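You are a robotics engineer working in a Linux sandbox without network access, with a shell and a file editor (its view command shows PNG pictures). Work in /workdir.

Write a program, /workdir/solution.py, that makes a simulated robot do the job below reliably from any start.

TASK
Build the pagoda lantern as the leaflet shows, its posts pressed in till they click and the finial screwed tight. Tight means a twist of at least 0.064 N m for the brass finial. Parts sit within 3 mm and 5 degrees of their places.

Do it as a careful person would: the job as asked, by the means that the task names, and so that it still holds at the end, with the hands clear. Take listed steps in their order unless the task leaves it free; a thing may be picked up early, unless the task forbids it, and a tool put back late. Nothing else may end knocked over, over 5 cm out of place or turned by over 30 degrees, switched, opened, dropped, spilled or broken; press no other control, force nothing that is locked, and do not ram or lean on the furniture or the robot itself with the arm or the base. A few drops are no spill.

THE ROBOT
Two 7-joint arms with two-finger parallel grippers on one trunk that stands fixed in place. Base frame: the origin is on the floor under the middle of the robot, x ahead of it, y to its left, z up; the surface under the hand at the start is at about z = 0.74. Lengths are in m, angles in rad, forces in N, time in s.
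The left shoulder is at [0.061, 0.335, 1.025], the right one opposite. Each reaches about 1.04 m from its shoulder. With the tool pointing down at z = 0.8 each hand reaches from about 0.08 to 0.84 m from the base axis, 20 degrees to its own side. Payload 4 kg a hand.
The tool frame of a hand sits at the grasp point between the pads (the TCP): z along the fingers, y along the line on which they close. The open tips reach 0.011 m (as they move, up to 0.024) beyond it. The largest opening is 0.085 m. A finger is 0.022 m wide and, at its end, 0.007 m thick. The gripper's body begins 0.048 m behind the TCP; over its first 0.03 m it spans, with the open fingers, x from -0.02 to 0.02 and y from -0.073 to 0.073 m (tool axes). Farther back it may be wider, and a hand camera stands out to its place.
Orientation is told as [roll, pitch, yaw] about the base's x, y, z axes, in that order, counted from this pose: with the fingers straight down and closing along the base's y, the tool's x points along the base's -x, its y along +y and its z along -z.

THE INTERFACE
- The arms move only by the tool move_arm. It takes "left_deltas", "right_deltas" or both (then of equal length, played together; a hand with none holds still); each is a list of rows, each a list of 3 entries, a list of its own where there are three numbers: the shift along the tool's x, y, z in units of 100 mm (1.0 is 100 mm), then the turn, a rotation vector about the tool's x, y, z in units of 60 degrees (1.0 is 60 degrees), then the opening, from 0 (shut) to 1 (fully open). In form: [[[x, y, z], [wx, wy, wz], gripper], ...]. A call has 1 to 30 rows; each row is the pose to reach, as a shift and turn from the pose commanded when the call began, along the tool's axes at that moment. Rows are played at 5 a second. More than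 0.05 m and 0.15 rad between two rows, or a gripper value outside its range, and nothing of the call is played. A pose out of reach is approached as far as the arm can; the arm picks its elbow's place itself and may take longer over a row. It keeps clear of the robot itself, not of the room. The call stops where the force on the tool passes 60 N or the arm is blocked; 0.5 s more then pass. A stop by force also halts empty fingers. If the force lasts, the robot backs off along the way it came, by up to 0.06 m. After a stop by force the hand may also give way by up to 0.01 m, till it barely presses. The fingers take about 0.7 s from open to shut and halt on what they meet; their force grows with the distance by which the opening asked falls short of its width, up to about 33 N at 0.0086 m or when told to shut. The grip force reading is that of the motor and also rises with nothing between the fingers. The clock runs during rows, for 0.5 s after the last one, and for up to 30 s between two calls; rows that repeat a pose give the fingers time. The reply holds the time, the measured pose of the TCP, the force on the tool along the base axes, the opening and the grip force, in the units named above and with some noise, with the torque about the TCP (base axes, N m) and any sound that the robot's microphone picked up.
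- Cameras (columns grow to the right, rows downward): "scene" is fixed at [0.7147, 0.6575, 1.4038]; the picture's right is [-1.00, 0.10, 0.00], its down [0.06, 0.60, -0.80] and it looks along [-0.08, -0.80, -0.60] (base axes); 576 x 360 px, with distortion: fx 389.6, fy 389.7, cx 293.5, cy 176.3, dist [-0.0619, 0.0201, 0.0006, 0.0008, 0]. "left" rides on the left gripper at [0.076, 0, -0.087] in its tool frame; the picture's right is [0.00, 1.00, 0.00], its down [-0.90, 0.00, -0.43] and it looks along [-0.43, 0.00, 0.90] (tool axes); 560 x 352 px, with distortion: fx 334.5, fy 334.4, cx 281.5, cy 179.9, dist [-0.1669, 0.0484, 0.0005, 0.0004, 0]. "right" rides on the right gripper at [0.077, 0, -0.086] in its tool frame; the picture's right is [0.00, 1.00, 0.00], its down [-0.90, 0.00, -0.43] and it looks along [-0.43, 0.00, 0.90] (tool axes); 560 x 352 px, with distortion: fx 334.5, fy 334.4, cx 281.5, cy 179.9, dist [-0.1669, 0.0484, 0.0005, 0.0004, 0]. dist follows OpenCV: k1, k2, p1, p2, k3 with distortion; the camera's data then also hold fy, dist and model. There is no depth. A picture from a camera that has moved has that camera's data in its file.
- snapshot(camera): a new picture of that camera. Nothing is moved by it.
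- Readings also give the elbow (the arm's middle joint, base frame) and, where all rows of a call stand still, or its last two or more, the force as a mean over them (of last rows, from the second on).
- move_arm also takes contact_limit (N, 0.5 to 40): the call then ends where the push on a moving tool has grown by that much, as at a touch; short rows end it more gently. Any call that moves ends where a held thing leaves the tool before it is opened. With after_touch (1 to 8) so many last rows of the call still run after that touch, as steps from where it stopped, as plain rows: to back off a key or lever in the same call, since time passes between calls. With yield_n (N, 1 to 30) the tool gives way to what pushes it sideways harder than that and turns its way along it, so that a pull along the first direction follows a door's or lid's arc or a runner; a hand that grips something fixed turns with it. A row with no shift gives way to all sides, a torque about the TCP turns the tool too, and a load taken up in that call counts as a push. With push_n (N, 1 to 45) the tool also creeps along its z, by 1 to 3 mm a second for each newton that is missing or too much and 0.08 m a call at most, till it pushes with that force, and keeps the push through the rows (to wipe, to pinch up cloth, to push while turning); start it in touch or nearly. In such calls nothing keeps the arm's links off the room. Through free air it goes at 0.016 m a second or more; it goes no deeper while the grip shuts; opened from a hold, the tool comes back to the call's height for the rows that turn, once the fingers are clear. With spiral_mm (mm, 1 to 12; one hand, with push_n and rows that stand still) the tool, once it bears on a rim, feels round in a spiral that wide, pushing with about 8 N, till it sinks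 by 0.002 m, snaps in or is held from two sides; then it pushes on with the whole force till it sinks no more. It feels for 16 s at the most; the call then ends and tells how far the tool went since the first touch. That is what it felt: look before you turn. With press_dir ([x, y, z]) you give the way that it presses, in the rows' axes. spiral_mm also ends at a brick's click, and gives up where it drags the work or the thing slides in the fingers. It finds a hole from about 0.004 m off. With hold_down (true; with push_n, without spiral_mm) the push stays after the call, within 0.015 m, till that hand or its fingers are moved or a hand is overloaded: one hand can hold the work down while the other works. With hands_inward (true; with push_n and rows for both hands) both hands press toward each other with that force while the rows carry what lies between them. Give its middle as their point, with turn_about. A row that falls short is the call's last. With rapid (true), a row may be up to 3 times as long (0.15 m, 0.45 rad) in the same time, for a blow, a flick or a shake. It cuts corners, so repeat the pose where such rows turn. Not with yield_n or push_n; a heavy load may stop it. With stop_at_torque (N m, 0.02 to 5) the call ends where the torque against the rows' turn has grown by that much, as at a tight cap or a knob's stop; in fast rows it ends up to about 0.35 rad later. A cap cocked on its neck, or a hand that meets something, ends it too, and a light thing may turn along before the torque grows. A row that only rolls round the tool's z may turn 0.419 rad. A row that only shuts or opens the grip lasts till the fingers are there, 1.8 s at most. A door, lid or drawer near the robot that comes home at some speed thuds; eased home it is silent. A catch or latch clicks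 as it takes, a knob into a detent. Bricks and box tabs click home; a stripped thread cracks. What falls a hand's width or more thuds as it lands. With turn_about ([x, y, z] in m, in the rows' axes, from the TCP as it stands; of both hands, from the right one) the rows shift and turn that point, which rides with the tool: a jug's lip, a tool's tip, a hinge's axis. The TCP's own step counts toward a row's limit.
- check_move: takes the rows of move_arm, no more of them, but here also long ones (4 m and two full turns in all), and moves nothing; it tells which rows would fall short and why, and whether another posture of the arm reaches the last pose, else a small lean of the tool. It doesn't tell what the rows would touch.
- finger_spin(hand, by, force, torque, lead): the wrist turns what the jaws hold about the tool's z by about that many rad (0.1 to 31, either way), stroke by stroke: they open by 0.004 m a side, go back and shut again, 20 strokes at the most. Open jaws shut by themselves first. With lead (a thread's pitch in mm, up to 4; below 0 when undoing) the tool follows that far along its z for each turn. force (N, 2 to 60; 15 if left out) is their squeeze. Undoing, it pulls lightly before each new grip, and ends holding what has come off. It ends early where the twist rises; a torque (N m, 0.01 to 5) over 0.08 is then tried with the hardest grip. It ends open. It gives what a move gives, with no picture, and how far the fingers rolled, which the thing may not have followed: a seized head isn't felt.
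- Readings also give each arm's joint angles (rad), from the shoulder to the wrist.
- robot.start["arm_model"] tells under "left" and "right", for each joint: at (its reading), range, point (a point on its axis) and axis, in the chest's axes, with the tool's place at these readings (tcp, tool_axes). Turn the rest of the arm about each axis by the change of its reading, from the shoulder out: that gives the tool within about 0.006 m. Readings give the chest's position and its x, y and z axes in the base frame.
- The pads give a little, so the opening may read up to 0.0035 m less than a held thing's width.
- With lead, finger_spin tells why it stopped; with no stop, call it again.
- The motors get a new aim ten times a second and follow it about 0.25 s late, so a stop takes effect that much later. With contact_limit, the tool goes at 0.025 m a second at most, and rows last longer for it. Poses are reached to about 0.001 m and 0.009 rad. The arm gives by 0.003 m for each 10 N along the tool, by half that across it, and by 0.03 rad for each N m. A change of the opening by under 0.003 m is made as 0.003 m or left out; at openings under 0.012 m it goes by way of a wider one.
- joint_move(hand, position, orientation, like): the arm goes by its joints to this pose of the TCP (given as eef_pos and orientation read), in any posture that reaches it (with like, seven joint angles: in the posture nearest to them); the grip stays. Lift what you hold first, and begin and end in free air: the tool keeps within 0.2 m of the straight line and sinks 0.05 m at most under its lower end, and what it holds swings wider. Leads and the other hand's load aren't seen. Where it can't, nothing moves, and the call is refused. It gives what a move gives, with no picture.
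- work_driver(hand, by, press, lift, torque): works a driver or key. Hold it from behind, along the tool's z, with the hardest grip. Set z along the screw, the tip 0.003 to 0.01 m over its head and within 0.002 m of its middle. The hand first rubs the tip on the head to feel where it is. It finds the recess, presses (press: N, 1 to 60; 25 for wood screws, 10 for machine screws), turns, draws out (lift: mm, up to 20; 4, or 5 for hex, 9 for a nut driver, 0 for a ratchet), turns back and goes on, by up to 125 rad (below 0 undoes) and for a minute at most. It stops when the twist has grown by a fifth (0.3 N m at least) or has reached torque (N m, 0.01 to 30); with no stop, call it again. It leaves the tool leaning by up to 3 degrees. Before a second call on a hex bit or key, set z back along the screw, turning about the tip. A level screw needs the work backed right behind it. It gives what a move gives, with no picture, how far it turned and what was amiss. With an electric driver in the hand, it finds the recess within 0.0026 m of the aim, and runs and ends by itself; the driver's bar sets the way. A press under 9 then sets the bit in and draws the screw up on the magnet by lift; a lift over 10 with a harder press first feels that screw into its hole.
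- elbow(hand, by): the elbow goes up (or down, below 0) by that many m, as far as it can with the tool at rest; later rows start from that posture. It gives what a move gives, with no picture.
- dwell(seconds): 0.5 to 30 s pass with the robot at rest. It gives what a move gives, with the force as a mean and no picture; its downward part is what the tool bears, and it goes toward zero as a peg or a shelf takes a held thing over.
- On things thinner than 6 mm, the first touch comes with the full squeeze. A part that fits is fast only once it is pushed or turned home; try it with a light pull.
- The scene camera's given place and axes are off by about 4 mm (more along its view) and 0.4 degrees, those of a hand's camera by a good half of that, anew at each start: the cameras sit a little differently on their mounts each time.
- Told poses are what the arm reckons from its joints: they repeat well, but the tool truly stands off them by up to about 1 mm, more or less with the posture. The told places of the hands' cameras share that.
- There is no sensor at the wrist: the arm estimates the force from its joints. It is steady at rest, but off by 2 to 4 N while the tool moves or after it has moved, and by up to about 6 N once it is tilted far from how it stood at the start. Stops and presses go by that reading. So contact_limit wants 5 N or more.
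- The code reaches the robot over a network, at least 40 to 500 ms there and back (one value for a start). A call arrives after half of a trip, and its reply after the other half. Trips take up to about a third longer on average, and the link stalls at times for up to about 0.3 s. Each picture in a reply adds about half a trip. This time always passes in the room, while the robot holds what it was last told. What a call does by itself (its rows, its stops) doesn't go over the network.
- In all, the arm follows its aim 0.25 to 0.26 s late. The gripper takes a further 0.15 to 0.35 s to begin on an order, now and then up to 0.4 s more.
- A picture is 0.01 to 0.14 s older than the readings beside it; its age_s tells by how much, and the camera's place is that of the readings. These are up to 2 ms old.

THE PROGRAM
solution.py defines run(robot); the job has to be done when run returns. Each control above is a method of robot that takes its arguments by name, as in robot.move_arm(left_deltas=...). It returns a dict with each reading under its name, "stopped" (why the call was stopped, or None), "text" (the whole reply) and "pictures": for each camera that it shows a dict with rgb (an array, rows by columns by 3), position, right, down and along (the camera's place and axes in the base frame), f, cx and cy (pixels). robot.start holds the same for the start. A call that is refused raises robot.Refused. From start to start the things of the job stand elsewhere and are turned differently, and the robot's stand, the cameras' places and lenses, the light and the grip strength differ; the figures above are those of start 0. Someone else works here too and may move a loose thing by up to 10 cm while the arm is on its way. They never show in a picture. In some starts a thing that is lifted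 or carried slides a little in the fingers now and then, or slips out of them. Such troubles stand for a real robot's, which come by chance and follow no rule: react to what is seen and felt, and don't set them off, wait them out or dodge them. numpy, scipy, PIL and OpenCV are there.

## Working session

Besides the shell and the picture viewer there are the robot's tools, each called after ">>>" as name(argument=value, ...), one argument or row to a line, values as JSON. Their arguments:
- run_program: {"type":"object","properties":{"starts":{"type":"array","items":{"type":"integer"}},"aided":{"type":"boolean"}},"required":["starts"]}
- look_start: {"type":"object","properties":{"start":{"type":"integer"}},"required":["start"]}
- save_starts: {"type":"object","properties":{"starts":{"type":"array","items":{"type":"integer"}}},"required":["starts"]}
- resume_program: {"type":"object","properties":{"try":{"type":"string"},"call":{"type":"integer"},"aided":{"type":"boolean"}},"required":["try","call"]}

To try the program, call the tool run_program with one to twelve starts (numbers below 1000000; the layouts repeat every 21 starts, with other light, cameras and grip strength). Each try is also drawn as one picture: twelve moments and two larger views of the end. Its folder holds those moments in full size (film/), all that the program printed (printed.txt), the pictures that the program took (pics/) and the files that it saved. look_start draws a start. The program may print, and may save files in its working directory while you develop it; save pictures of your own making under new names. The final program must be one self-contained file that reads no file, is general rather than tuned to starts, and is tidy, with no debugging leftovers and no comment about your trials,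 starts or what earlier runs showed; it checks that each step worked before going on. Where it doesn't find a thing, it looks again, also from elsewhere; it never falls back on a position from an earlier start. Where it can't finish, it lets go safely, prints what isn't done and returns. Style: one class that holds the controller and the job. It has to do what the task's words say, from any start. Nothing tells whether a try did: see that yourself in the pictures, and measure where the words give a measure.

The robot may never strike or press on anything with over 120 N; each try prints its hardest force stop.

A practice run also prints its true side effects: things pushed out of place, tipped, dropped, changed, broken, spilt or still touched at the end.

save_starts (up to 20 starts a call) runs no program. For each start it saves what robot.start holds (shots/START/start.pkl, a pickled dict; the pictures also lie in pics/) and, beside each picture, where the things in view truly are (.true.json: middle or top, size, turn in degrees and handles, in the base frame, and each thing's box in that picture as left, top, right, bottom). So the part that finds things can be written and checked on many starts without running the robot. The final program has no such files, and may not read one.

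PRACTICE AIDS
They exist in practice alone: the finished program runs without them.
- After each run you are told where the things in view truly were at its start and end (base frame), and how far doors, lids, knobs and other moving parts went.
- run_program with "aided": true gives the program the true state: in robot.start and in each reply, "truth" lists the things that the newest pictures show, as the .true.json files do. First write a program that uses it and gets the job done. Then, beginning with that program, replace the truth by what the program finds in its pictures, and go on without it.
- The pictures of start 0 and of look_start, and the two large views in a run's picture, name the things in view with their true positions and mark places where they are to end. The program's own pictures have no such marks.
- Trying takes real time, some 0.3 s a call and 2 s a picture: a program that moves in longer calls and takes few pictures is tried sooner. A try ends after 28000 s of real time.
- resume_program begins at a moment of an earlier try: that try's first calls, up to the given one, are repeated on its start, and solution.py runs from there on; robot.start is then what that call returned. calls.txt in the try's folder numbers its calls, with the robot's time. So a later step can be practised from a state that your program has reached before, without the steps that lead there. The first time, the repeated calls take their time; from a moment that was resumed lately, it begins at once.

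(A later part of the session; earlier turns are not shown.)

View /workdir/runs/044_start151/film.png

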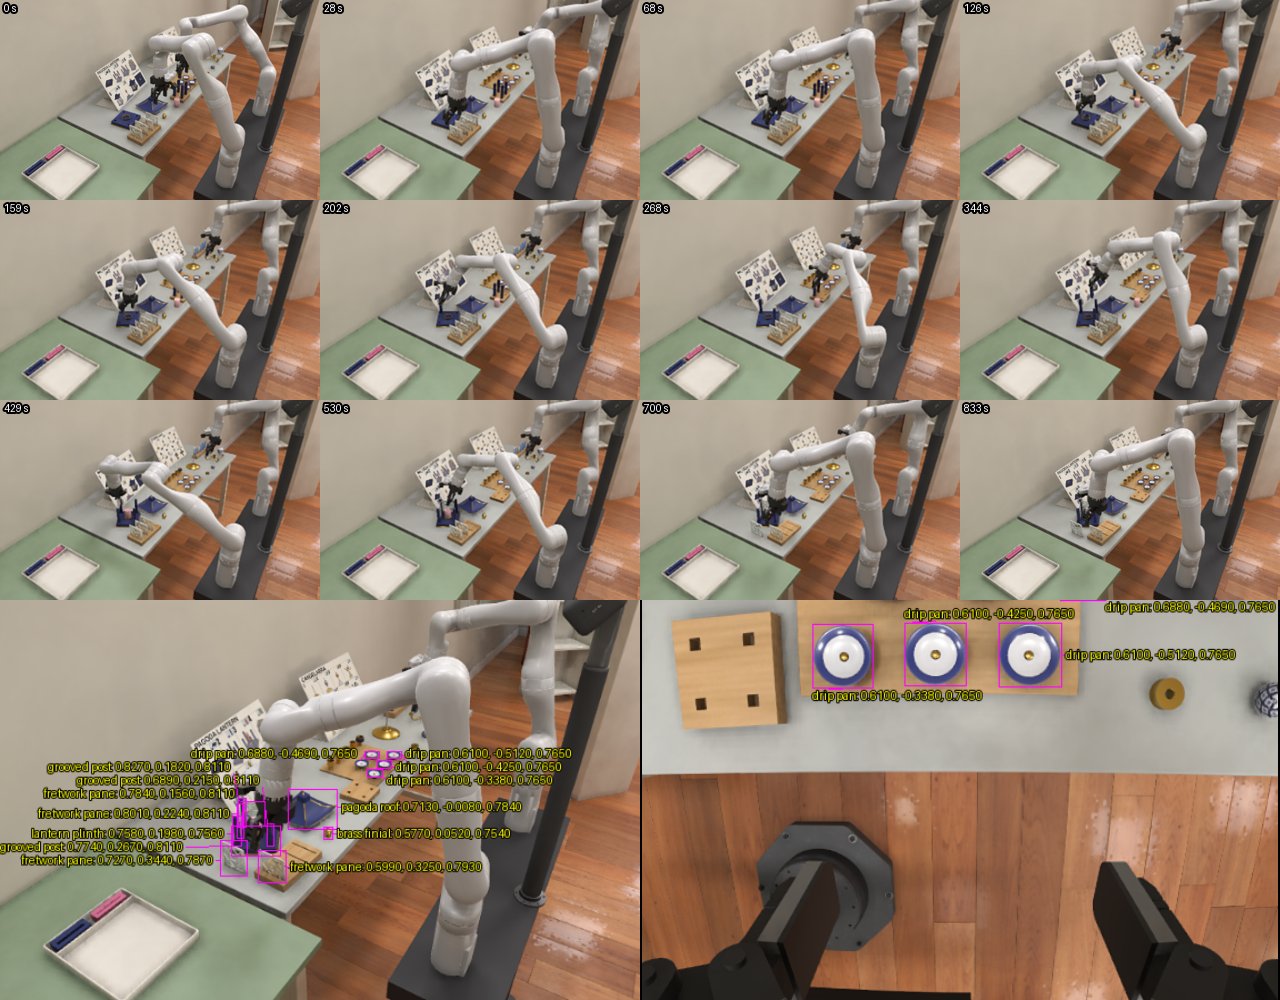

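```bash
cd /workdir; cat src/e_job.py
```

```text
    # ---------------------------------------------------------------- handling the parts

    def take(self, plan):
        """Looks at a thing from just above and grips it there; tells whether the plan still suited it."""
        hand, thing, rule = plan.hand, plan.thing, plan.rule
        expected = thing.pose @ plan.grip
        self.travel(hand, raised(expected, 0.045), rule.gap)
        self.confirm(thing, self.look(hand))
        target = thing.pose @ plan.grip
        if distance(target, expected) > 0.008 or abs(target[:3, :3] - expected[:3, :3]).max() > 0.15:
            return False
        self.move(hand, raised(target, self.aim[hand][2, 3] - target[2, 3]))
        if all(self.feel(hand, target, 7.0, 0.005) and self.aim[hand][2, 3] > target[2, 3] + 0.002 for _ in range(2)):
            raise Setback(f"something is in the way of the {thing.kind}")
        error = np.linalg.inv(target) @ self.measured(hand)
        if abs(self.jaws(hand, 0.0) - rule.width) > min(0.005, 0.65 * rule.width):
            self.jaws(hand, rule.gap)
            raise Setback(f"the fingers missed the {thing.kind}")
        self.held = Record(hand=hand, thing=thing, origin=thing.pose, holder=thing.holder, rule=rule,
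                           grip=plan.grip @ pose(error[0, 3], 0.0, error[2, 3], lean=error[2, 0]))
        thing.holder = None
        self.gauge(self.look(hand))
        return True

    def gauge(self, view, may_have_slid=False):
        """Measures in a picture how the held thing sits in the hand; its height changes only for a clear slide."""
        thing, before = self.held.thing, self.held.thing.pose
        if not (may_have_slid and self.locate(thing, [view], SLIDING) and before[2, 3] - thing.pose[2, 3] > 0.0022):
            thing.pose = before
            self.locate(thing, [view], IN_PLACE, 0.003)
        self.held.grip = np.linalg.inv(thing.pose) @ view.tool

    def let_go(self, where):
        """Opens the jaws round a thing that has come to rest at a pose, and lifts the hand off it."""
        hand, thing, rule, self.held = self.held.hand, self.held.thing, self.held.rule, None
        thing.pose, thing.last_held = where, where[:2, 3]
        self.jaws(hand, rule.gap)
        self.move(hand, raised(self.aim[hand], 0.045), 0.015)

    def line_up(self, goal):
        """Holds the thing's foot steady at a pose in free air."""
        hand, grip = self.held.hand, self.held.grip
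        self.move(hand, goal @ grip)
        for _ in range(3):
            error = goal[:3, 3] - (self.measured(hand) @ np.linalg.inv(grip))[:3, 3]
            if np.hypot(*error[:2]) < 0.0004:
                break
            self.play(hand, [pose(*(0.8 * error)) @ self.aim[hand]] * 2)

    def descend(self, goal):
        """Lowers the held thing straight down till it bears, and tells how far that is above a goal."""
        hand = self.held.hand
        self.feel(hand, raised(self.aim[hand], -self.shortfall(goal) - 0.006))
        return self.shortfall(goal)

    def shortfall(self, goal):
        return self.measured(self.held.hand)[2, 3] - (goal @ self.held.grip)[2, 3]

    def lower(self, goal, entry=0.0, snag=np.inf, push=6):
        """Lowers the held thing into a goal, feeling round at its mouth if need be; tells how far it stays above."""
        self.line_up(raised(goal, entry + self.held.rule.slide + 0.004))
        if self.descend(goal) > snag:
            self.push(self.held.hand, push, 5)
        if self.shortfall(goal) > snag:
            self.push(self.held.hand, push, 3, spiral_mm=5)
        for _ in range(2):
            if 0.015 < self.shortfall(goal) < entry - 0.015:
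                self.descend(goal)
        return self.shortfall(goal)

    def set_down(self, goal):
        """Carries the held thing to a pose on the table or in its block, and leaves it there."""
        self.travel(self.held.hand, goal @ self.held.grip)
        if self.held.thing.kind in ("post", "pane") and upright(goal):
            self.lower(goal, 0.02, 0.009)
        else:
            self.lower(goal)
        self.let_go(goal)

    def put_aside(self, thing, stopovers, later):
        """Puts a thing down at the stopover that costs least in all; tells whether there is a way."""
        plan = self.plan([thing], stopovers, self.things, later)
        if plan and self.take(plan):
            self.set_down(stopovers[plan.goal])
        return plan is not None

    def fetch(self, kind):
        """Takes a part in a grip that suits a free seat, by way of the table if need be, and tells that seat."""
        for _ in range(8):
            parts = self.loose(kind, self.things)
            strays = [part for part in parts if part.holder is None]
            plan = self.next_plan(strays or parts, self.things)
            if strays and (plan is None or (plan.cost > STOPOVER + 1 and kind == "votive")):
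                goals = self.plinth.pose @ np.concatenate(self.free_seats(kind, self.things))
                others = [other for other in self.things if other is not strays[0]]
                if self.put_aside(strays[0], *self.stopovers(strays[0], goals, others)):
                    continue
            if plan is None and all(np.linalg.norm(middle(stray) - middle(self.plinth)) > 0.12 for stray in strays):
                plan = self.next_plan(parts, self.things)
            if plan is None:
                break
            if kind == "roof":
                self.confirm(self.plinth, self.view_of(plan.hand, self.plinth))
            if self.take(plan):
                return plan.seat
        raise Setback(f"the hands can't bring the {kind} to its place")

    def look_over(self, seat):
        self.travel(self.held.hand, self.plinth.pose @ seat @ self.held.grip)
        return self.look(self.held.hand)

    def aim_at(self, seat):
        """Carries the held part above a seat, looks at both, and tells where that seat truly is.

        A pane that isn't seen as it was gripped may hang from the very fingertips, and is gripped anew first.
        """
        kind = self.held.thing.kind
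        view = self.look_over(seat)
        if kind == "pane" and not self.locate(self.held.thing, [view], IN_PLACE, 0.003, 0.53):
            view = self.regrip_pane(seat)
        if kind in ("votive", "roof", "finial"):
            self.gauge(view, may_have_slid=True)
        if kind == "finial":
            roof = next(thing for thing in self.things if thing.kind == "roof")
            self.confirm(roof, view)
            return pose(*(roof.pose[:2, 3] - self.plinth.pose[:2, 3])) @ self.plinth.pose @ seat
        if kind != "roof":
            self.confirm(self.plinth, view)
        return self.plinth.pose @ seat

    def sound_post(self, goal):
        """Touches the plinth beside a socket with the held post, to learn how far it has slid in the fingers."""
        beside = pose(*0.25 * (self.plinth.pose[:2, 3] - goal[:2, 3]), PARTS["post"].entry) @ goal
        self.move(self.held.hand, raised(self.aim[self.held.hand], 0.025), 0.01)
        self.held.grip = pose(z=self.lower(beside)) @ self.held.grip

    def gauge_swing(self, view):
        """Measures in a picture how far the held post has swung about the line on which the fingers close."""
        post, pads = self.held.thing, view.tool @ pose(z=fingertip(GRIPS["post"].width) - PAD)
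        swung = pads @ pose(lean=np.arange(-12, 13) / 60) @ np.linalg.inv(pads) @ post.pose
        self.best_fit(post, swung, [view], IN_PLACE, 0.002)
        self.held.grip = np.linalg.inv(post.pose) @ view.tool

    def regrip_pane(self, seat):
        """Stands the held pane on the table between the fingers, and takes it square and at its full depth again.

        It is then carried back above its seat and measured there in a picture, which is returned.
        """
        held, hand = self.held, self.held.hand
        others = [thing for thing in self.things if thing is not held.thing]
        places = pose(*self.spots(others, 4).T[:, :, None], TABLE, np.arange(16) * np.pi / 8).reshape(-1, 4, 4)
        place = places[self.handling(GRIPS["pane"], places, held.grip[None], others)[HANDS.index(hand)].argmin()]
        rule, held.rule = held.rule, copy(held.rule)
        held.rule.slide += GRIPS["pane"].slide
        self.travel(hand, place @ held.grip)
        self.descend(place)
        self.push(hand, 6, 3)
        for step in (0.008, np.inf):
            self.jaws(hand, 0.013)
            self.trim(hand, 1.0)
            self.move(hand, raised(place @ held.grip, max(self.shortfall(place) - step, 0)), 0.005)
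            self.jaws(hand, 0.0)
        held.grip, held.rule = np.linalg.inv(place) @ self.measured(hand), rule
        view = self.look_over(seat)
        self.locate(held.thing, [view])
        held.grip = np.linalg.inv(held.thing.pose) @ view.tool
        return view

    def insert(self, kind):
        """Fetches a part and puts it into a seat; it is let go only once it is felt to be in."""
        seat, rule = self.fetch(kind), PARTS[kind]
        part = self.held.thing
        for _ in range(4):
            goal = self.aim_at(seat)
            self.clicked = False
            short = self.lower(goal, rule.entry, rule.snag, rule.push)
            if -0.004 < short < rule.short or self.clicked:
                part.holder, part.home = self.plinth, kind == "post" and self.clicked
                part.short = THREAD_LENGTH if kind == "finial" else short
                self.let_go(goal)
                return
            if kind == "post":
                self.sound_post(self.plinth.pose @ seat)
                self.travel(self.held.hand, raised(self.held.origin, 0.02) @ self.held.grip)
                self.gauge_swing(self.look(self.held.hand))
            elif kind == "pane":
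                self.regrip_pane(seat)
        raise Setback(f"the {kind} doesn't go into its place")

    def press(self, part, forces):
        """Presses on a part's top with shut fingers, harder until it clicks; tells how far it stood too high."""
        top = placed(part.pose, np.array([[0, 0, BOXES[part.kind][0][3]]]))[0]
        yaws = np.arange(-6, 7) / 4
        if part.kind == "pane":
            yaws = yaw_of(part.pose) + np.array([-0.7, 0.0, 0.7, np.pi - 0.7, np.pi, np.pi + 0.7])
        yaw, lean = (a.ravel() for a in np.meshgrid(yaws, [0.0, 0.15, 0.25, 0.35, 0.45]))
        tip = pose(np.where(lean > 0, PAD - 0.001, 0.0), 0.0, -fingertip(0.0))
        hand, target = self.easiest(tool(*top, yaw, lean) @ tip, [other for other in self.things if other is not part])
        self.travel(hand, raised(target, 0.02 if part.kind == "post" else 0.05), 0.0)
        self.clicked = False
        self.feel(hand, raised(target, -0.008), 6.0, 0.003)
        height = self.measured(hand)[2, 3] - target[2, 3]
        for force in forces:
            if height > -0.004 and not self.clicked:
                self.push(hand, force, 6)
        give = GIVE * abs(self.reading[hand + "_contact_force"][2])
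        self.move(hand, raised(target, max(height, 0) + give + 0.02), 0.01)
        self.trim(hand, 1.0)
        if height < -0.004:
            part.holder = None
            raise Setback(f"the {part.kind} is not in its place")
        return height

    # ---------------------------------------------------------------- the steps of the job

    def bring_plinth_into_reach(self):
        """Slides the empty plinth a little by its ring if one of its sides is out of reach."""
        if self.rehearse(self.plinth.pose)[0] < 4.5:
            return
        for place in self.plinth_places()[:25]:
            if self.plan([self.plinth], place[None], self.things) and self.rehearse(place)[0] < 4:
                break
        else:
            return
        for _ in range(3):
            plan = self.plan([self.plinth], place[None], self.things)
            if plan and self.take(plan):
                self.move(plan.hand, raised(self.aim[plan.hand], 0.002))
                self.move(plan.hand, raised(place @ self.held.grip, 0.002), 0.005)
                self.feel(plan.hand, raised(place @ self.held.grip, -0.001))
                self.let_go(place)
                self.confirm(self.plinth, self.look(plan.hand))
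                if self.rehearse(self.plinth.pose)[0] < 6:
                    return

    def clear_finial(self):
        """Lays the finial aside beforehand if the finished lantern would be in the way of the hand."""
        finial = self.loose("finial", self.things)[0]
        later = [thing for thing in self.rehearse(self.plinth.pose)[1] if thing.kind != "finial"]
        for _ in range(3):
            stopovers, cost = self.stopovers(finial, self.plinth.pose @ seats("finial")[0], later)
            waiting = self.plan([finial], stopovers, later, cost)
            now = self.plan([finial], stopovers, self.things, cost)
            if now is None or (waiting and waiting.cost < now.cost + 1):
                return
            self.put_aside(finial, stopovers, cost)

    def active_hand(self):
        return max(HANDS, key=lambda hand: distance(self.aim[hand], self.rest_pose(hand)))

    def finish_post(self, post):
        """Presses a post in till it clicks."""
        self.press(post, (15, 25, 35, 45))
        if not self.clicked:
            raise Setback("a post doesn't click")

    def finish_pane(self, pane):
        """Checks a pane, and pushes it down its grooves if it was let go above its seat."""
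        self.finish_resting(pane)
        if pane.short > 0.002 and not any(self.press(pane, (8,)) < 0.002 for _ in range(3)):
            raise Setback("a pane doesn't go down its grooves")

    def finish_finial(self, finial):
        """Runs the finial down in strokes about its own axis, for which the tool may lean, and tightens it."""
        rule, stroke = GRIPS["finial"], 1.05
        hand = self.nearest_hand(finial)
        facing = self.bearing(hand, finial.pose)

        def grip(yaw, lean):
            point = finial.pose[:3, 3] + rule.height * UP
            return tool(*point, facing + yaw, lean) @ pose(z=PAD - fingertip(rule.width))

        def least_lean(yaws, rise):
            for lean in np.arange(13) / 20:
                if np.isfinite(self.strain(hand, raised(grip(yaws, lean), rise))).all():
                    return lean
            raise Setback("the finial is out of reach")

        def turn(yaw, lean, **options):
            now = tool_numbers(self.aim[hand], facing)[3:5] - (facing, 0)
            count = int(np.hypot(yaw - now[0], lean - now[1]) / 0.13) + 1
            first, *others = grip(*np.linspace(now, (yaw, lean), count + 1)[1:].T)
            return self.play(hand, [*self.line(hand, self.aim[hand], first), *others], **options)

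        lean = max(least_lean(np.array([-stroke, stroke]), 0.01), least_lean(0.0, 0.05))
        self.travel(hand, raised(grip(0.0, lean), 0.045), rule.gap)
        self.confirm(finial, self.look(hand))
        self.move(hand, raised(grip(0.0, lean), 0.04))
        self.feel(hand, grip(0.0, lean), 7.0)
        for _ in range(50):
            turn(stroke, lean)
            self.trim(hand, 0.5)
            if self.jaws(hand, 0.021) < 0.0235:
                finial.holder = None
                raise Setback("the finial is off its stud")
            stopped = turn(-stroke, lean, stop_at_torque=0.15)
            advance = (stroke + facing - tool_numbers(self.aim[hand], facing)[3]) * THREAD_PITCH / (2 * np.pi)
            finial.pose = raised(finial.pose, -np.clip(finial.short, 0, advance))
            finial.short -= advance
            self.jaws(hand, rule.gap)
            if finial.short < THREAD_PITCH * (0.5 if stopped else -0.1):
                turn(0.0, least_lean(0.0, 0.0))
                if self.tighten(hand) and self.tighten(hand):
                    break
        else:
            raise Setback("the finial doesn't come tight")
        turn(0.0, lean)
        self.move(hand, raised(grip(0.0, lean), 0.045))
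        if not self.locate(finial, [self.look(hand)]):
            raise Setback("the tightened finial is not seen in its place")

    def tighten(self, hand):
        """Twists the finial on, and tells whether it stood firm against more than the twist wanted."""
        stopped = self.call("finger_spin", hand=hand, by=0.7, lead=THREAD_PITCH * 1e3, torque=TIGHT)
        self.aim[hand] = self.measured(hand)
        return stopped and "torque asked for" in self.reading["stopped"]

    def finish_resting(self, part):
        """Checks that a part which has just been let go is seen in its place."""
        self.confirm(part, self.look(self.active_hand()))

    def assemble(self):
        """Goes on with the leaflet's steps from wherever the lantern has got to."""
        if len(self.group(self.plinth)) == 1:
            self.bring_plinth_into_reach()
        if self.loose("roof", self.things):
            self.clear_finial()
        finishes = {"post": self.finish_post, "pane": self.finish_pane, "finial": self.finish_finial}
        for kind in PARTS:
            while not all(thing.home for thing in self.things if thing.kind == kind):
                part = next((part for part in self.group(self.plinth) if part.kind == kind and not part.home), None)
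                if part is None:
                    self.insert(kind)
                else:
                    finishes.get(kind, self.finish_resting)(part)
                    part.home = True

    def free_hands(self):
        """Puts back what is held or, failing that, sets it down where it is."""
        held = self.held
        if held:
            try:
                self.set_down(held.origin)
                held.thing.holder = held.holder
            finally:
                if self.held:
                    self.descend(held.origin)
                    self.let_go(self.measured(held.hand) @ np.linalg.inv(held.grip))

    def undone(self):
        return [thing.kind for thing in self.things if thing.kind in PARTS and not thing.home]

    def build(self):
        """Does the job, looking the table over anew after each setback, and leaves the hands empty and clear."""
        setbacks = []
        while self.undone() and setbacks.count(len(self.undone())) < PATIENCE:
            try:
                if self.bare is None:
                    for hand in HANDS:
                        self.swing(hand, self.rest_pose(hand))
                self.free_hands()
                self.survey(len(setbacks))
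                self.assemble()
            except (Setback, self.robot.Refused) as trouble:
                print("Setback:", trouble)
                setbacks.append(len(self.undone()))
        for step in (self.free_hands, lambda: self.rest("left"), lambda: self.rest("right")):
            try:
                step()
            except (Setback, self.robot.Refused) as trouble:
                print("Setback:", trouble)
        print("Not done: " + ", ".join(self.undone()) if self.undone() else "Done: the lantern is built.")


def run(robot):
    LanternBuilder(robot).build()
```

```bash
cd /workdir; sed -n 1,3p runs/044_start151/calls.txt; sed -n 225,303p runs/044_start151/calls.txt | cut -c1-200; ls runs/044_start151/pics | grep png | tr '\n' ' '; cat dev/mont.py; ls runs/044_start151/film
```

```text
1 7.4 s joint_move
2 14.3 s joint_move
3 18.6 s move_arm
225 475.6 s move_arm
226 475.8 s snapshot
227 477.5 s move_arm
228 478.6 s move_arm
229 480.8 s move_arm
230 482.4 s move_arm
231 491.7 s move_arm
232 495.6 s move_arm
233 497.2 s move_arm
234 498.8 s move_arm
235 499.0 s snapshot
236 503.3 s move_arm
237 503.5 s snapshot
238 504.9 s move_arm
239 507.6 s move_arm
240 509.3 s move_arm
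241 509.5 s snapshot
242 513.6 s move_arm
243 513.8 s snapshot
244 516.1 s move_arm
245 518.0 s move_arm
246 519.0 s move_arm
247 520.1 s move_arm
248 525.0 s move_arm
249 528.1 s move_arm
250 529.8 s move_arm
251 531.3 s move_arm
252 531.5 s snapshot
253 535.9 s move_arm
254 536.1 s snapshot
255 537.5 s move_arm
256 540.6 s move_arm
257 542.5 s move_arm
258 542.7 s snapshot
259 546.7 s move_arm
260 546.9 s snapshot
261 548.5 s move_arm
262 549.6 s move_arm
263 550.7 s move_arm
264 551.8 s move_arm
265 554.5 s move_arm
266 556.2 s move_arm
267 563.5 s move_arm
268 564.7 s move_arm
269 566.2 s move_arm
270 570.6 s move_arm
271 574.4 s move_arm
272 575.6 s move_arm
273 577.8 s move_arm
274 578.8 s move_arm
275 580.5 s move_arm
276 582.2 s move_arm
277 583.1 s move_arm
278 584.8 s move_arm
279 586.5 s move_arm
280 591.0 s move_arm
281 593.2 s move_arm
282 593.4 s snapshot
283 596.3 s move_arm
284 596.5 s snapshot
285 600.0 s move_arm
286 600.1 s snapshot
287 603.0 s move_arm
288 603.2 s snapshot
289 605.8 s move_arm
290 610.2 s move_arm
291 610.5 s snapshot
292 613.3 s move_arm
293 613.5 s snapshot
294 617.0 s move_arm
295 617.2 s snapshot
296 620.0 s move_arm
297 620.2 s snapshot
298 629.2 s move_arm
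299 629.3 s snapshot
300 632.1 s move_arm
301 632.3 s snapshot
302 635.7 s move_arm
303 635.9 s snapshot
000_left.png 000_right.png 000_scene.png 006_right.png 009_right.png 011_right.png 014_right.png 018_left.png 020_left.png 023_left.png 025_left.png 028_left.png 030_left.png 033_left.png 035_left.png 041_right.png 043_right.png 045_right.png 048_right.png 055_left.png 060_left.png 067_left.png 069_left.png 074_left.png 081_left.png 086_left.png 091_left.png 094_left.png 116_left.png 121_left.png 124_left.png 141_left.png 146_left.png 148_left.png 162_left.png 165_left.png 178_left.png 182_left.png 186_left.png 204_left.png 208_left.png 211_left.png 216_left.png 219_left.png 224_left.png 226_left.png 247_left.png 250_left.png 262_left.png 271_left.png 274_left.png 278_left.png 280_left.png 290_left.png 292_left.png 296_left.png 298_left.png 322_left.png 324_left.png 326_left.png 328_left.png 331_right.png 333_right.png 335_right.png 337_right.png 340_right.png 342_right.png 344_right.png 349_right.png 352_left.png 354_left.png 357_left.png 359_left.png 361_left.png 363_left.png 365_left.png 367_left.png 370_right.png 372_right.png 374_right.png 377_right.png 379_right.png 381_right.png 383_right.png 385_right.png 388_left.png 390_left.png 392_left.png 394_left.png 397_left.png 399_left.png 401_left.png 403_left.png 406_right.png 408_right.png 410_right.png 412_right.png 414_right.png 416_right.png 419_right.png 424_right.png 427_left.png 429_left.png 431_left.png 436_left.png import cv2,numpy as np,sys
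# usage: mont.py out scale cols [rot] files...
out=sys.argv[1]; sc=float(sys.argv[2]); cols=int(sys.argv[3]); fs=sys.argv[4:]
rot=fs[0]=='rot'
if rot: fs=fs[1:]
ims=[]
for f in fs:
    im=cv2.imread(f)
    if rot: im=im[::-1,::-1].copy()
    im=cv2.resize(im,None,fx=sc,fy=sc,interpolation=cv2.INTER_CUBIC if sc>=1 else cv2.INTER_AREA)
    if ims and im.shape!=ims[0].shape: im=cv2.resize(im,ims[0].shape[1::-1])
    cv2.putText(im,f.split('/')[-1][:-4],(5,16),0,0.5,(0,0,255),1); ims.append(im)
while len(ims)%cols: ims.append(np.zeros_like(ims[0]))
cv2.imwrite(out,np.vstack([np.hstack(ims[i:i+cols]) for i in range(0,len(ims),cols)]))
00_0s.png
01_28s.png
02_68s.png
03_126s.png
04_159s.png
05_202s.png
06_268s.png
07_344s.png
08_429s.png
09_530s.png
10_700s.png
11_833s.png
```

```bash
cd /workdir; cat src/d2_find.py src/d3_fallen.py
```

```text
    # ---------------------------------------------------------------- finding the things

    def group(self, thing):
        return [thing] + [other for other in self.things if other.holder is thing]

    def put(self, thing, where):
        motion = where @ np.linalg.inv(thing.pose)
        for member in self.group(thing):
            member.pose = motion @ member.pose

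    def evidence(self, views, colour, height):
        """For each picture, how far every other cell of the map looks like a material, and which it shows."""
        likes, shown = [], []
        for view in views:
            camera = self.camera(view)
            pixels = project(view, camera, MAP_POINTS + height * UP)
            fingers = project(view, camera, placed(view.tool, np.array([[PAD, 0, fingertip(view.opening)]])))
            likes.append(likeness(self.sample(view, pixels), colour))
            shown.append(((pixels > 0) & (pixels < (view.rgb.shape[1] - 1, fingers[0, 1] - 2))).all(-1))
        return np.array(likes) * shown, np.array(shown)

    def matches(self, thing, stance, views):
        """The places at which the pictures have the colours of a thing in that stance, with their scores."""
        half = int(np.linalg.norm(placed(stance, box_points(BOXES[thing.kind][0]))[:, :2], axis=1).max() / 2 / CELL) + 4
        x, y = np.mgrid[-half:half + 1, -half:half + 1] * 2 * CELL
        bodies = [(stance @ np.linalg.inv(thing.pose) @ member.pose, SHAPES[member.kind])
                  for member in self.group(thing) if member.kind != "pane"]
        rays = unit(np.stack([x, y, 0 * x + TABLE - 20], -1)).reshape(-1, 3)
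        owner, colour, depth = (hits.reshape(x.shape) for hits in cast(20 * UP, rays, bodies))
        height = 20 - np.minimum(depth, 20)
        patches = [(colour == name) & (height // 0.012 == level) for name in COLOURS
                   for level in np.unique(height[colour == name] // 0.012)]
        total = sum(np.sqrt(patch.sum()) for patch in patches)
        rim = binary_dilation(owner >= 0, iterations=3) & ~binary_dilation(owner >= 0)
        layers = [(colour[patch][0], height[patch].mean(), patch / np.sqrt(patch.sum()) / total)
                  for patch in sorted(patches, key=np.sum)]
        layers += [(*layers[-1][:2], -0.5 * rim / rim.sum()), ("table", TABLE, 0.4 * rim / rim.sum())]
        yaws = np.arange(64) * np.pi / 32
        scores = np.zeros((len(yaws), *MAP_POINTS.shape[:2]), np.float32)
        for name, level, weights in layers:
            likes, shown = self.evidence(views, name, level)
            mean = (likes.sum(0) / (shown.sum(0) + 0.3)).astype(np.float32)
            for score, yaw in zip(scores, yaws):
                turn = cv2.getRotationMatrix2D((half, half), np.degrees(yaw), 1)
                score += cv2.filter2D(mean, -1, cv2.warpAffine(weights, turn, x.shape))
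        peaks = (scores > 0.45) & (scores == maximum_filter(scores, (25, 9, 9), mode="wrap"))
        return [(scores[way, row, column], pose(*MAP_POINTS[row, column, :2], 0.0, yaws[way] + turn) @ stance)
                for way, row, column in np.argwhere(peaks) for turn in ([0.0] if upright(stance) else [0.0, -0.5, 0.5])]

    def locate(self, thing, views, slack=ON_TABLE, reach=0.008, least=0.5):
        """Refines a thing's pose, and tells whether the pictures show it there; if not, its pose stays."""
        before = thing.pose
        if self.fit(thing, views, slack, reach) > least:
            return True
        self.put(thing, before)
        return False

    def find(self, thing, views):
        """Searches the whole table for a thing that is broad enough to stand out; tells whether it was found."""
        if thing.kind in ("post", "pane"):
            return False
        matches = [match for stance in stances(thing.kind) for match in self.matches(thing, stance, views)]
        tried, best, share = [], thing.pose, 0.0
        for _, where in sorted(matches, key=lambda match: -match[0]):
            repeated = upright(where) and any(upright(other) and distance(where, other) < 0.012 for other in tried)
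            if share < 0.75 and len(tried) < 60 and not repeated:
                tried.append(where)
                self.put(thing, where)
                fitting = self.fit(thing, views, ON_TABLE, min(max(BOXES[thing.kind][0]) / 4, 0.024))
                if fitting > share:
                    best, share = thing.pose, fitting
        self.put(thing, best)
        return share > 0.6

    def confirm(self, thing, view):
        """Makes sure from a close view that a thing is where it was, and refines its pose."""
        if not self.locate(thing.holder or thing, [view]):
            raise Setback(f"the {(thing.holder or thing).kind} is no longer where it was")
        if thing.holder and not self.locate(thing, [view], IN_PLACE, 0.003, 0.4):
            thing.holder = None
            raise Setback(f"the {thing.kind} is not in its place")

    def view_of(self, hand, thing, yaw=0.0, lean=0.44):
        """Looks at a thing from nearby, with the hand turned and leaning as nearly like this as it can."""
        yaws, leans = (a.ravel() for a in np.meshgrid(np.arange(-13, 14) / 10, np.arange(-4, 18) / 20))
        targets = tool(*middle(thing), self.bearing(hand, thing.pose) + yaws, leans) @ pose(0.002, 0.0, -0.175)
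        cost = 0.1 * self.strain(hand, raised(targets, 0.02), 0.55) + (yaws - yaw) ** 2 + 4 * (leans - lean) ** 2
        if not np.isfinite(cost).any():
            raise Setback(f"the {thing.kind} is out of reach")
        self.travel(hand, targets[cost.argmin()], FULL_OPENING)
        return self.look(hand)

    def views_round(self, hand, thing):
        return [self.view_of(hand, thing, *way) for way in ((-1.3, 0.25), (0.0, 0.7), (0.0, -0.1), (1.3, 0.25))]

    def overview(self, attempt):
        """Pictures of the whole table from above, taken from other places at each attempt."""
        shift = 0.03 * min(attempt, 1) * np.array([np.cos(2.4 * attempt), np.sin(2.4 * attempt)])
        views = []
        for hand in sorted(HANDS, key=lambda hand: -distance(self.aim[hand], self.rest_pose(hand))):
            for spot in ((0.5, 0.1), (0.66, 0.1), (0.66, 0.32), (0.5, 0.32)):
                x, y = spot + shift
                self.travel(hand, tool(x, y * np.sign(self.shoulder[hand][1]), 1.08, 0.0, 0.5), FULL_OPENING)
                views.append(self.look(hand))
        return views

    def calibrate(self, views):
        """Finds each camera's colour cast from the table, and how it truly sits from views round the plinth."""
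        for hand in HANDS:
            colours = np.concatenate([view.rgb[:200:4, ::4].reshape(-1, 3) for view in views if view.hand == hand])
            greys = colours[(colours.max(1) < 1.35 * colours.min(1)) & (colours.min(1) > 80)]
            self.balance[hand], self.mount[hand] = 160 / np.median(greys, 0), np.eye(4)
        matches = self.matches(self.plinth, pose(z=TABLE), views)
        if not matches:
            raise Setback("the plinth is not to be seen")
        self.plinth.pose = max(matches, key=lambda match: match[0])[1]
        for hand in (views[-1].hand, views[0].hand):
            own = [view for view in views if view.hand == hand] + self.views_round(hand, self.plinth)
            if self.fit(self.plinth, own, ON_TABLE, 0.012, ON_MOUNT) < 0.6:
                raise Setback("the plinth is no longer where it was")

    def map_table(self, views):
        """Maps where the table is bare, and gives a height to all else on it that doesn't belong to the job."""
        self.clutter = np.full(MAP_SIZE, TABLE, np.float32)
        known = self.padded(self.heights(self.things), 0.012)[::2, ::2] > TABLE + 0.013
        grey = self.evidence(views, "table", TABLE)[0].max(0) > 0.5
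        patches = label(binary_opening(grey | known, iterations=3))[0]
        table = patches == np.bincount(patches.ravel())[1:].argmax() + 1
        foreign = binary_opening(np.maximum.accumulate(table & ~known) & ~table, iterations=3)
        heights = foreign * np.minimum(0.05 + 1.2 * CELL * distance_transform_edt(foreign), 0.15)
        self.clutter += np.kron(heights, np.ones((2, 2)))
        self.bare = np.kron(table, np.ones((2, 2))) > 0

    def seek(self, thing, views):
        """Looks for a thing where it was, then where it may have fallen, then all over; tells whether it was found."""
        if thing.holder and (thing.holder is self.plinth or thing.last_held is None):
            return True
        before = thing.pose
        if self.locate(thing, views, IN_PLACE if thing.holder else ON_TABLE):
            return True
        if self.recover(thing, views) or self.find(thing, views):
            thing.holder = None
            return True
        self.put(thing, before)
        return False

    def survey(self, attempt):
        """Looks the table over, and finds every thing that isn't where it was."""
        views = self.overview(attempt)
        if self.bare is None:
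            self.calibrate(views)
        missing = [thing.kind for thing in self.things if not self.seek(thing, views)]
        if self.bare is None or not missing:
            self.map_table(views)
        if missing:
            raise Setback(f"the {missing[0]} is not to be seen")

    # ---------------------------------------------------------------- finding a part that has fallen

    def surplus(self, thing, view):
        """A picture that is 1 where it has a thing's colour, 0 where something else accounts for that, else -1."""
        colour = SHAPES[thing.kind][0].colour
        covered = {name: np.zeros(view.rgb.shape[:2], np.uint8) for name in (colour, "hand")}
        for frame, solids in self.scene(view, [thing])[1:]:
            for piece in solids:
                if piece.colour in covered:
                    pixels = project(view, self.camera(view), placed(frame, piece.points)).round().astype(np.int32)
                    cv2.fillConvexPoly(covered[piece.colour], cv2.convexHull(pixels), 1)
        picture = 2 * likeness(view.rgb * self.balance[view.hand], colour) - 1
        picture = np.minimum(picture, ~binary_dilation(covered[colour], iterations=2))
        return np.where(covered["hand"], 0, picture).astype(np.float32)

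    def search(self, thing, views):
        """The resting pose, near where a thing was last held, in which it best covers the surplus of its colour."""
        pictures, random = [self.surplus(thing, view) for view in views], np.random.default_rng(0)
        ground = self.heights([other for other in self.things if other is not thing])
        body = solid("", np.vstack([piece.points for piece in SHAPES[thing.kind]]))
        points = random.uniform(body.points.min(0), body.points.max(0), (500, 3))
        points = points[(points @ body.planes[:, :3].T + body.planes[:, 3]).max(1) < 0][:100]
        centre = points.mean(0)
        points -= centre

        def seen(spots):
            for view, picture in zip(views, pictures):
                pixels = project(view, self.camera(view), spots).astype(np.float32)
                yield cv2.remap(picture, pixels, None, cv2.INTER_LINEAR), pixels - pixels.mean(1, keepdims=True)

        def scores(poses):
            cover = sum(values.mean(1) * np.sqrt(abs(np.linalg.det(pixels.transpose(0, 2, 1) @ pixels)))
                        for values, pixels in seen(placed(poses, points)))
            return cover * (1 - 20 * np.minimum(abs(self.headroom(poses, points, ground)), 0.02))

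        floor = MAP_POINTS[np.linalg.norm(MAP_POINTS[..., :2] - thing.last_held, axis=-1) < SCATTER]
        spots = floor + (TABLE + np.arange(1, 28)[:, None, None] * 0.008) * UP
        seeds = spots.reshape(-1, 3)[np.argsort(-sum(values for values, _ in seen(spots)), axis=None)[:200]]
        yaw, roll = random.uniform(0, 2 * np.pi, (2, 6000))
        lean = np.clip(random.uniform(-1, 2, 6000), 0, 1) * np.pi / 2
        poses = pose(*random.choice(seeds, 6000).T, yaw, lean) @ pose(*random.choice(points, 6000).T, roll)
        sizes = np.outer(np.linspace(0, 1, 20), np.repeat([0.01, 0.25], 3))
        for spread in np.geomspace(1, 0.05, 12):
            best = poses[np.argsort(-scores(poses))[:100]]
            steps = spread * sizes * random.normal(size=(100, 20, 6))
            poses = (best[:, None] @ pose(*np.moveaxis(steps, -1, 0))).reshape(-1, 4, 4)
        return best[0] @ pose(*-centre)

    def pin_down(self, thing, views):
        """Fits a roughly placed thing either end up, and tells the share of its outline that the pictures show.

        The votive's ends look alike; its top is taken to point up, or away from where it fell.
        """
        away = middle(thing) - (*thing.last_held, TABLE - 0.05)
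        ends = sorted([thing.pose, thing.pose @ pose(z=BOXES[thing.kind][0][3], lean=np.pi)],
                      key=lambda end: -end[:3, 2] @ away)[:1 if thing.kind == "votive" else 2]
        starts = [end @ pose(yaw=roll) for end in ends for roll in (0.0, 0.5, 1.0)]
        share, best = self.best_fit(thing, starts, views, ANYHOW, 0.01), thing.pose
        if upright(best):
            thing.pose = pose(*best[:3, 3], yaw_of(best))
            if not self.locate(thing, views, SLIDING, least=share - 0.05):
                thing.pose = best
        else:
            thing.pose = pose(*best[:3, 3], np.arctan2(-best[1, 2], -best[0, 2]), np.arccos(best[2, 2]))
        return share

    def recover(self, thing, views):
        """Looks for a part round where it was last held, however it lies, and tells whether it was found."""
        if thing.last_held is None or thing.kind in ("plinth", "pane"):
            return False
        thing.pose = self.search(thing, views)
        return (self.pin_down(thing, views) > 0.4
                and self.pin_down(thing, views + self.views_round(self.nearest_hand(thing), thing)) > 0.6)
```

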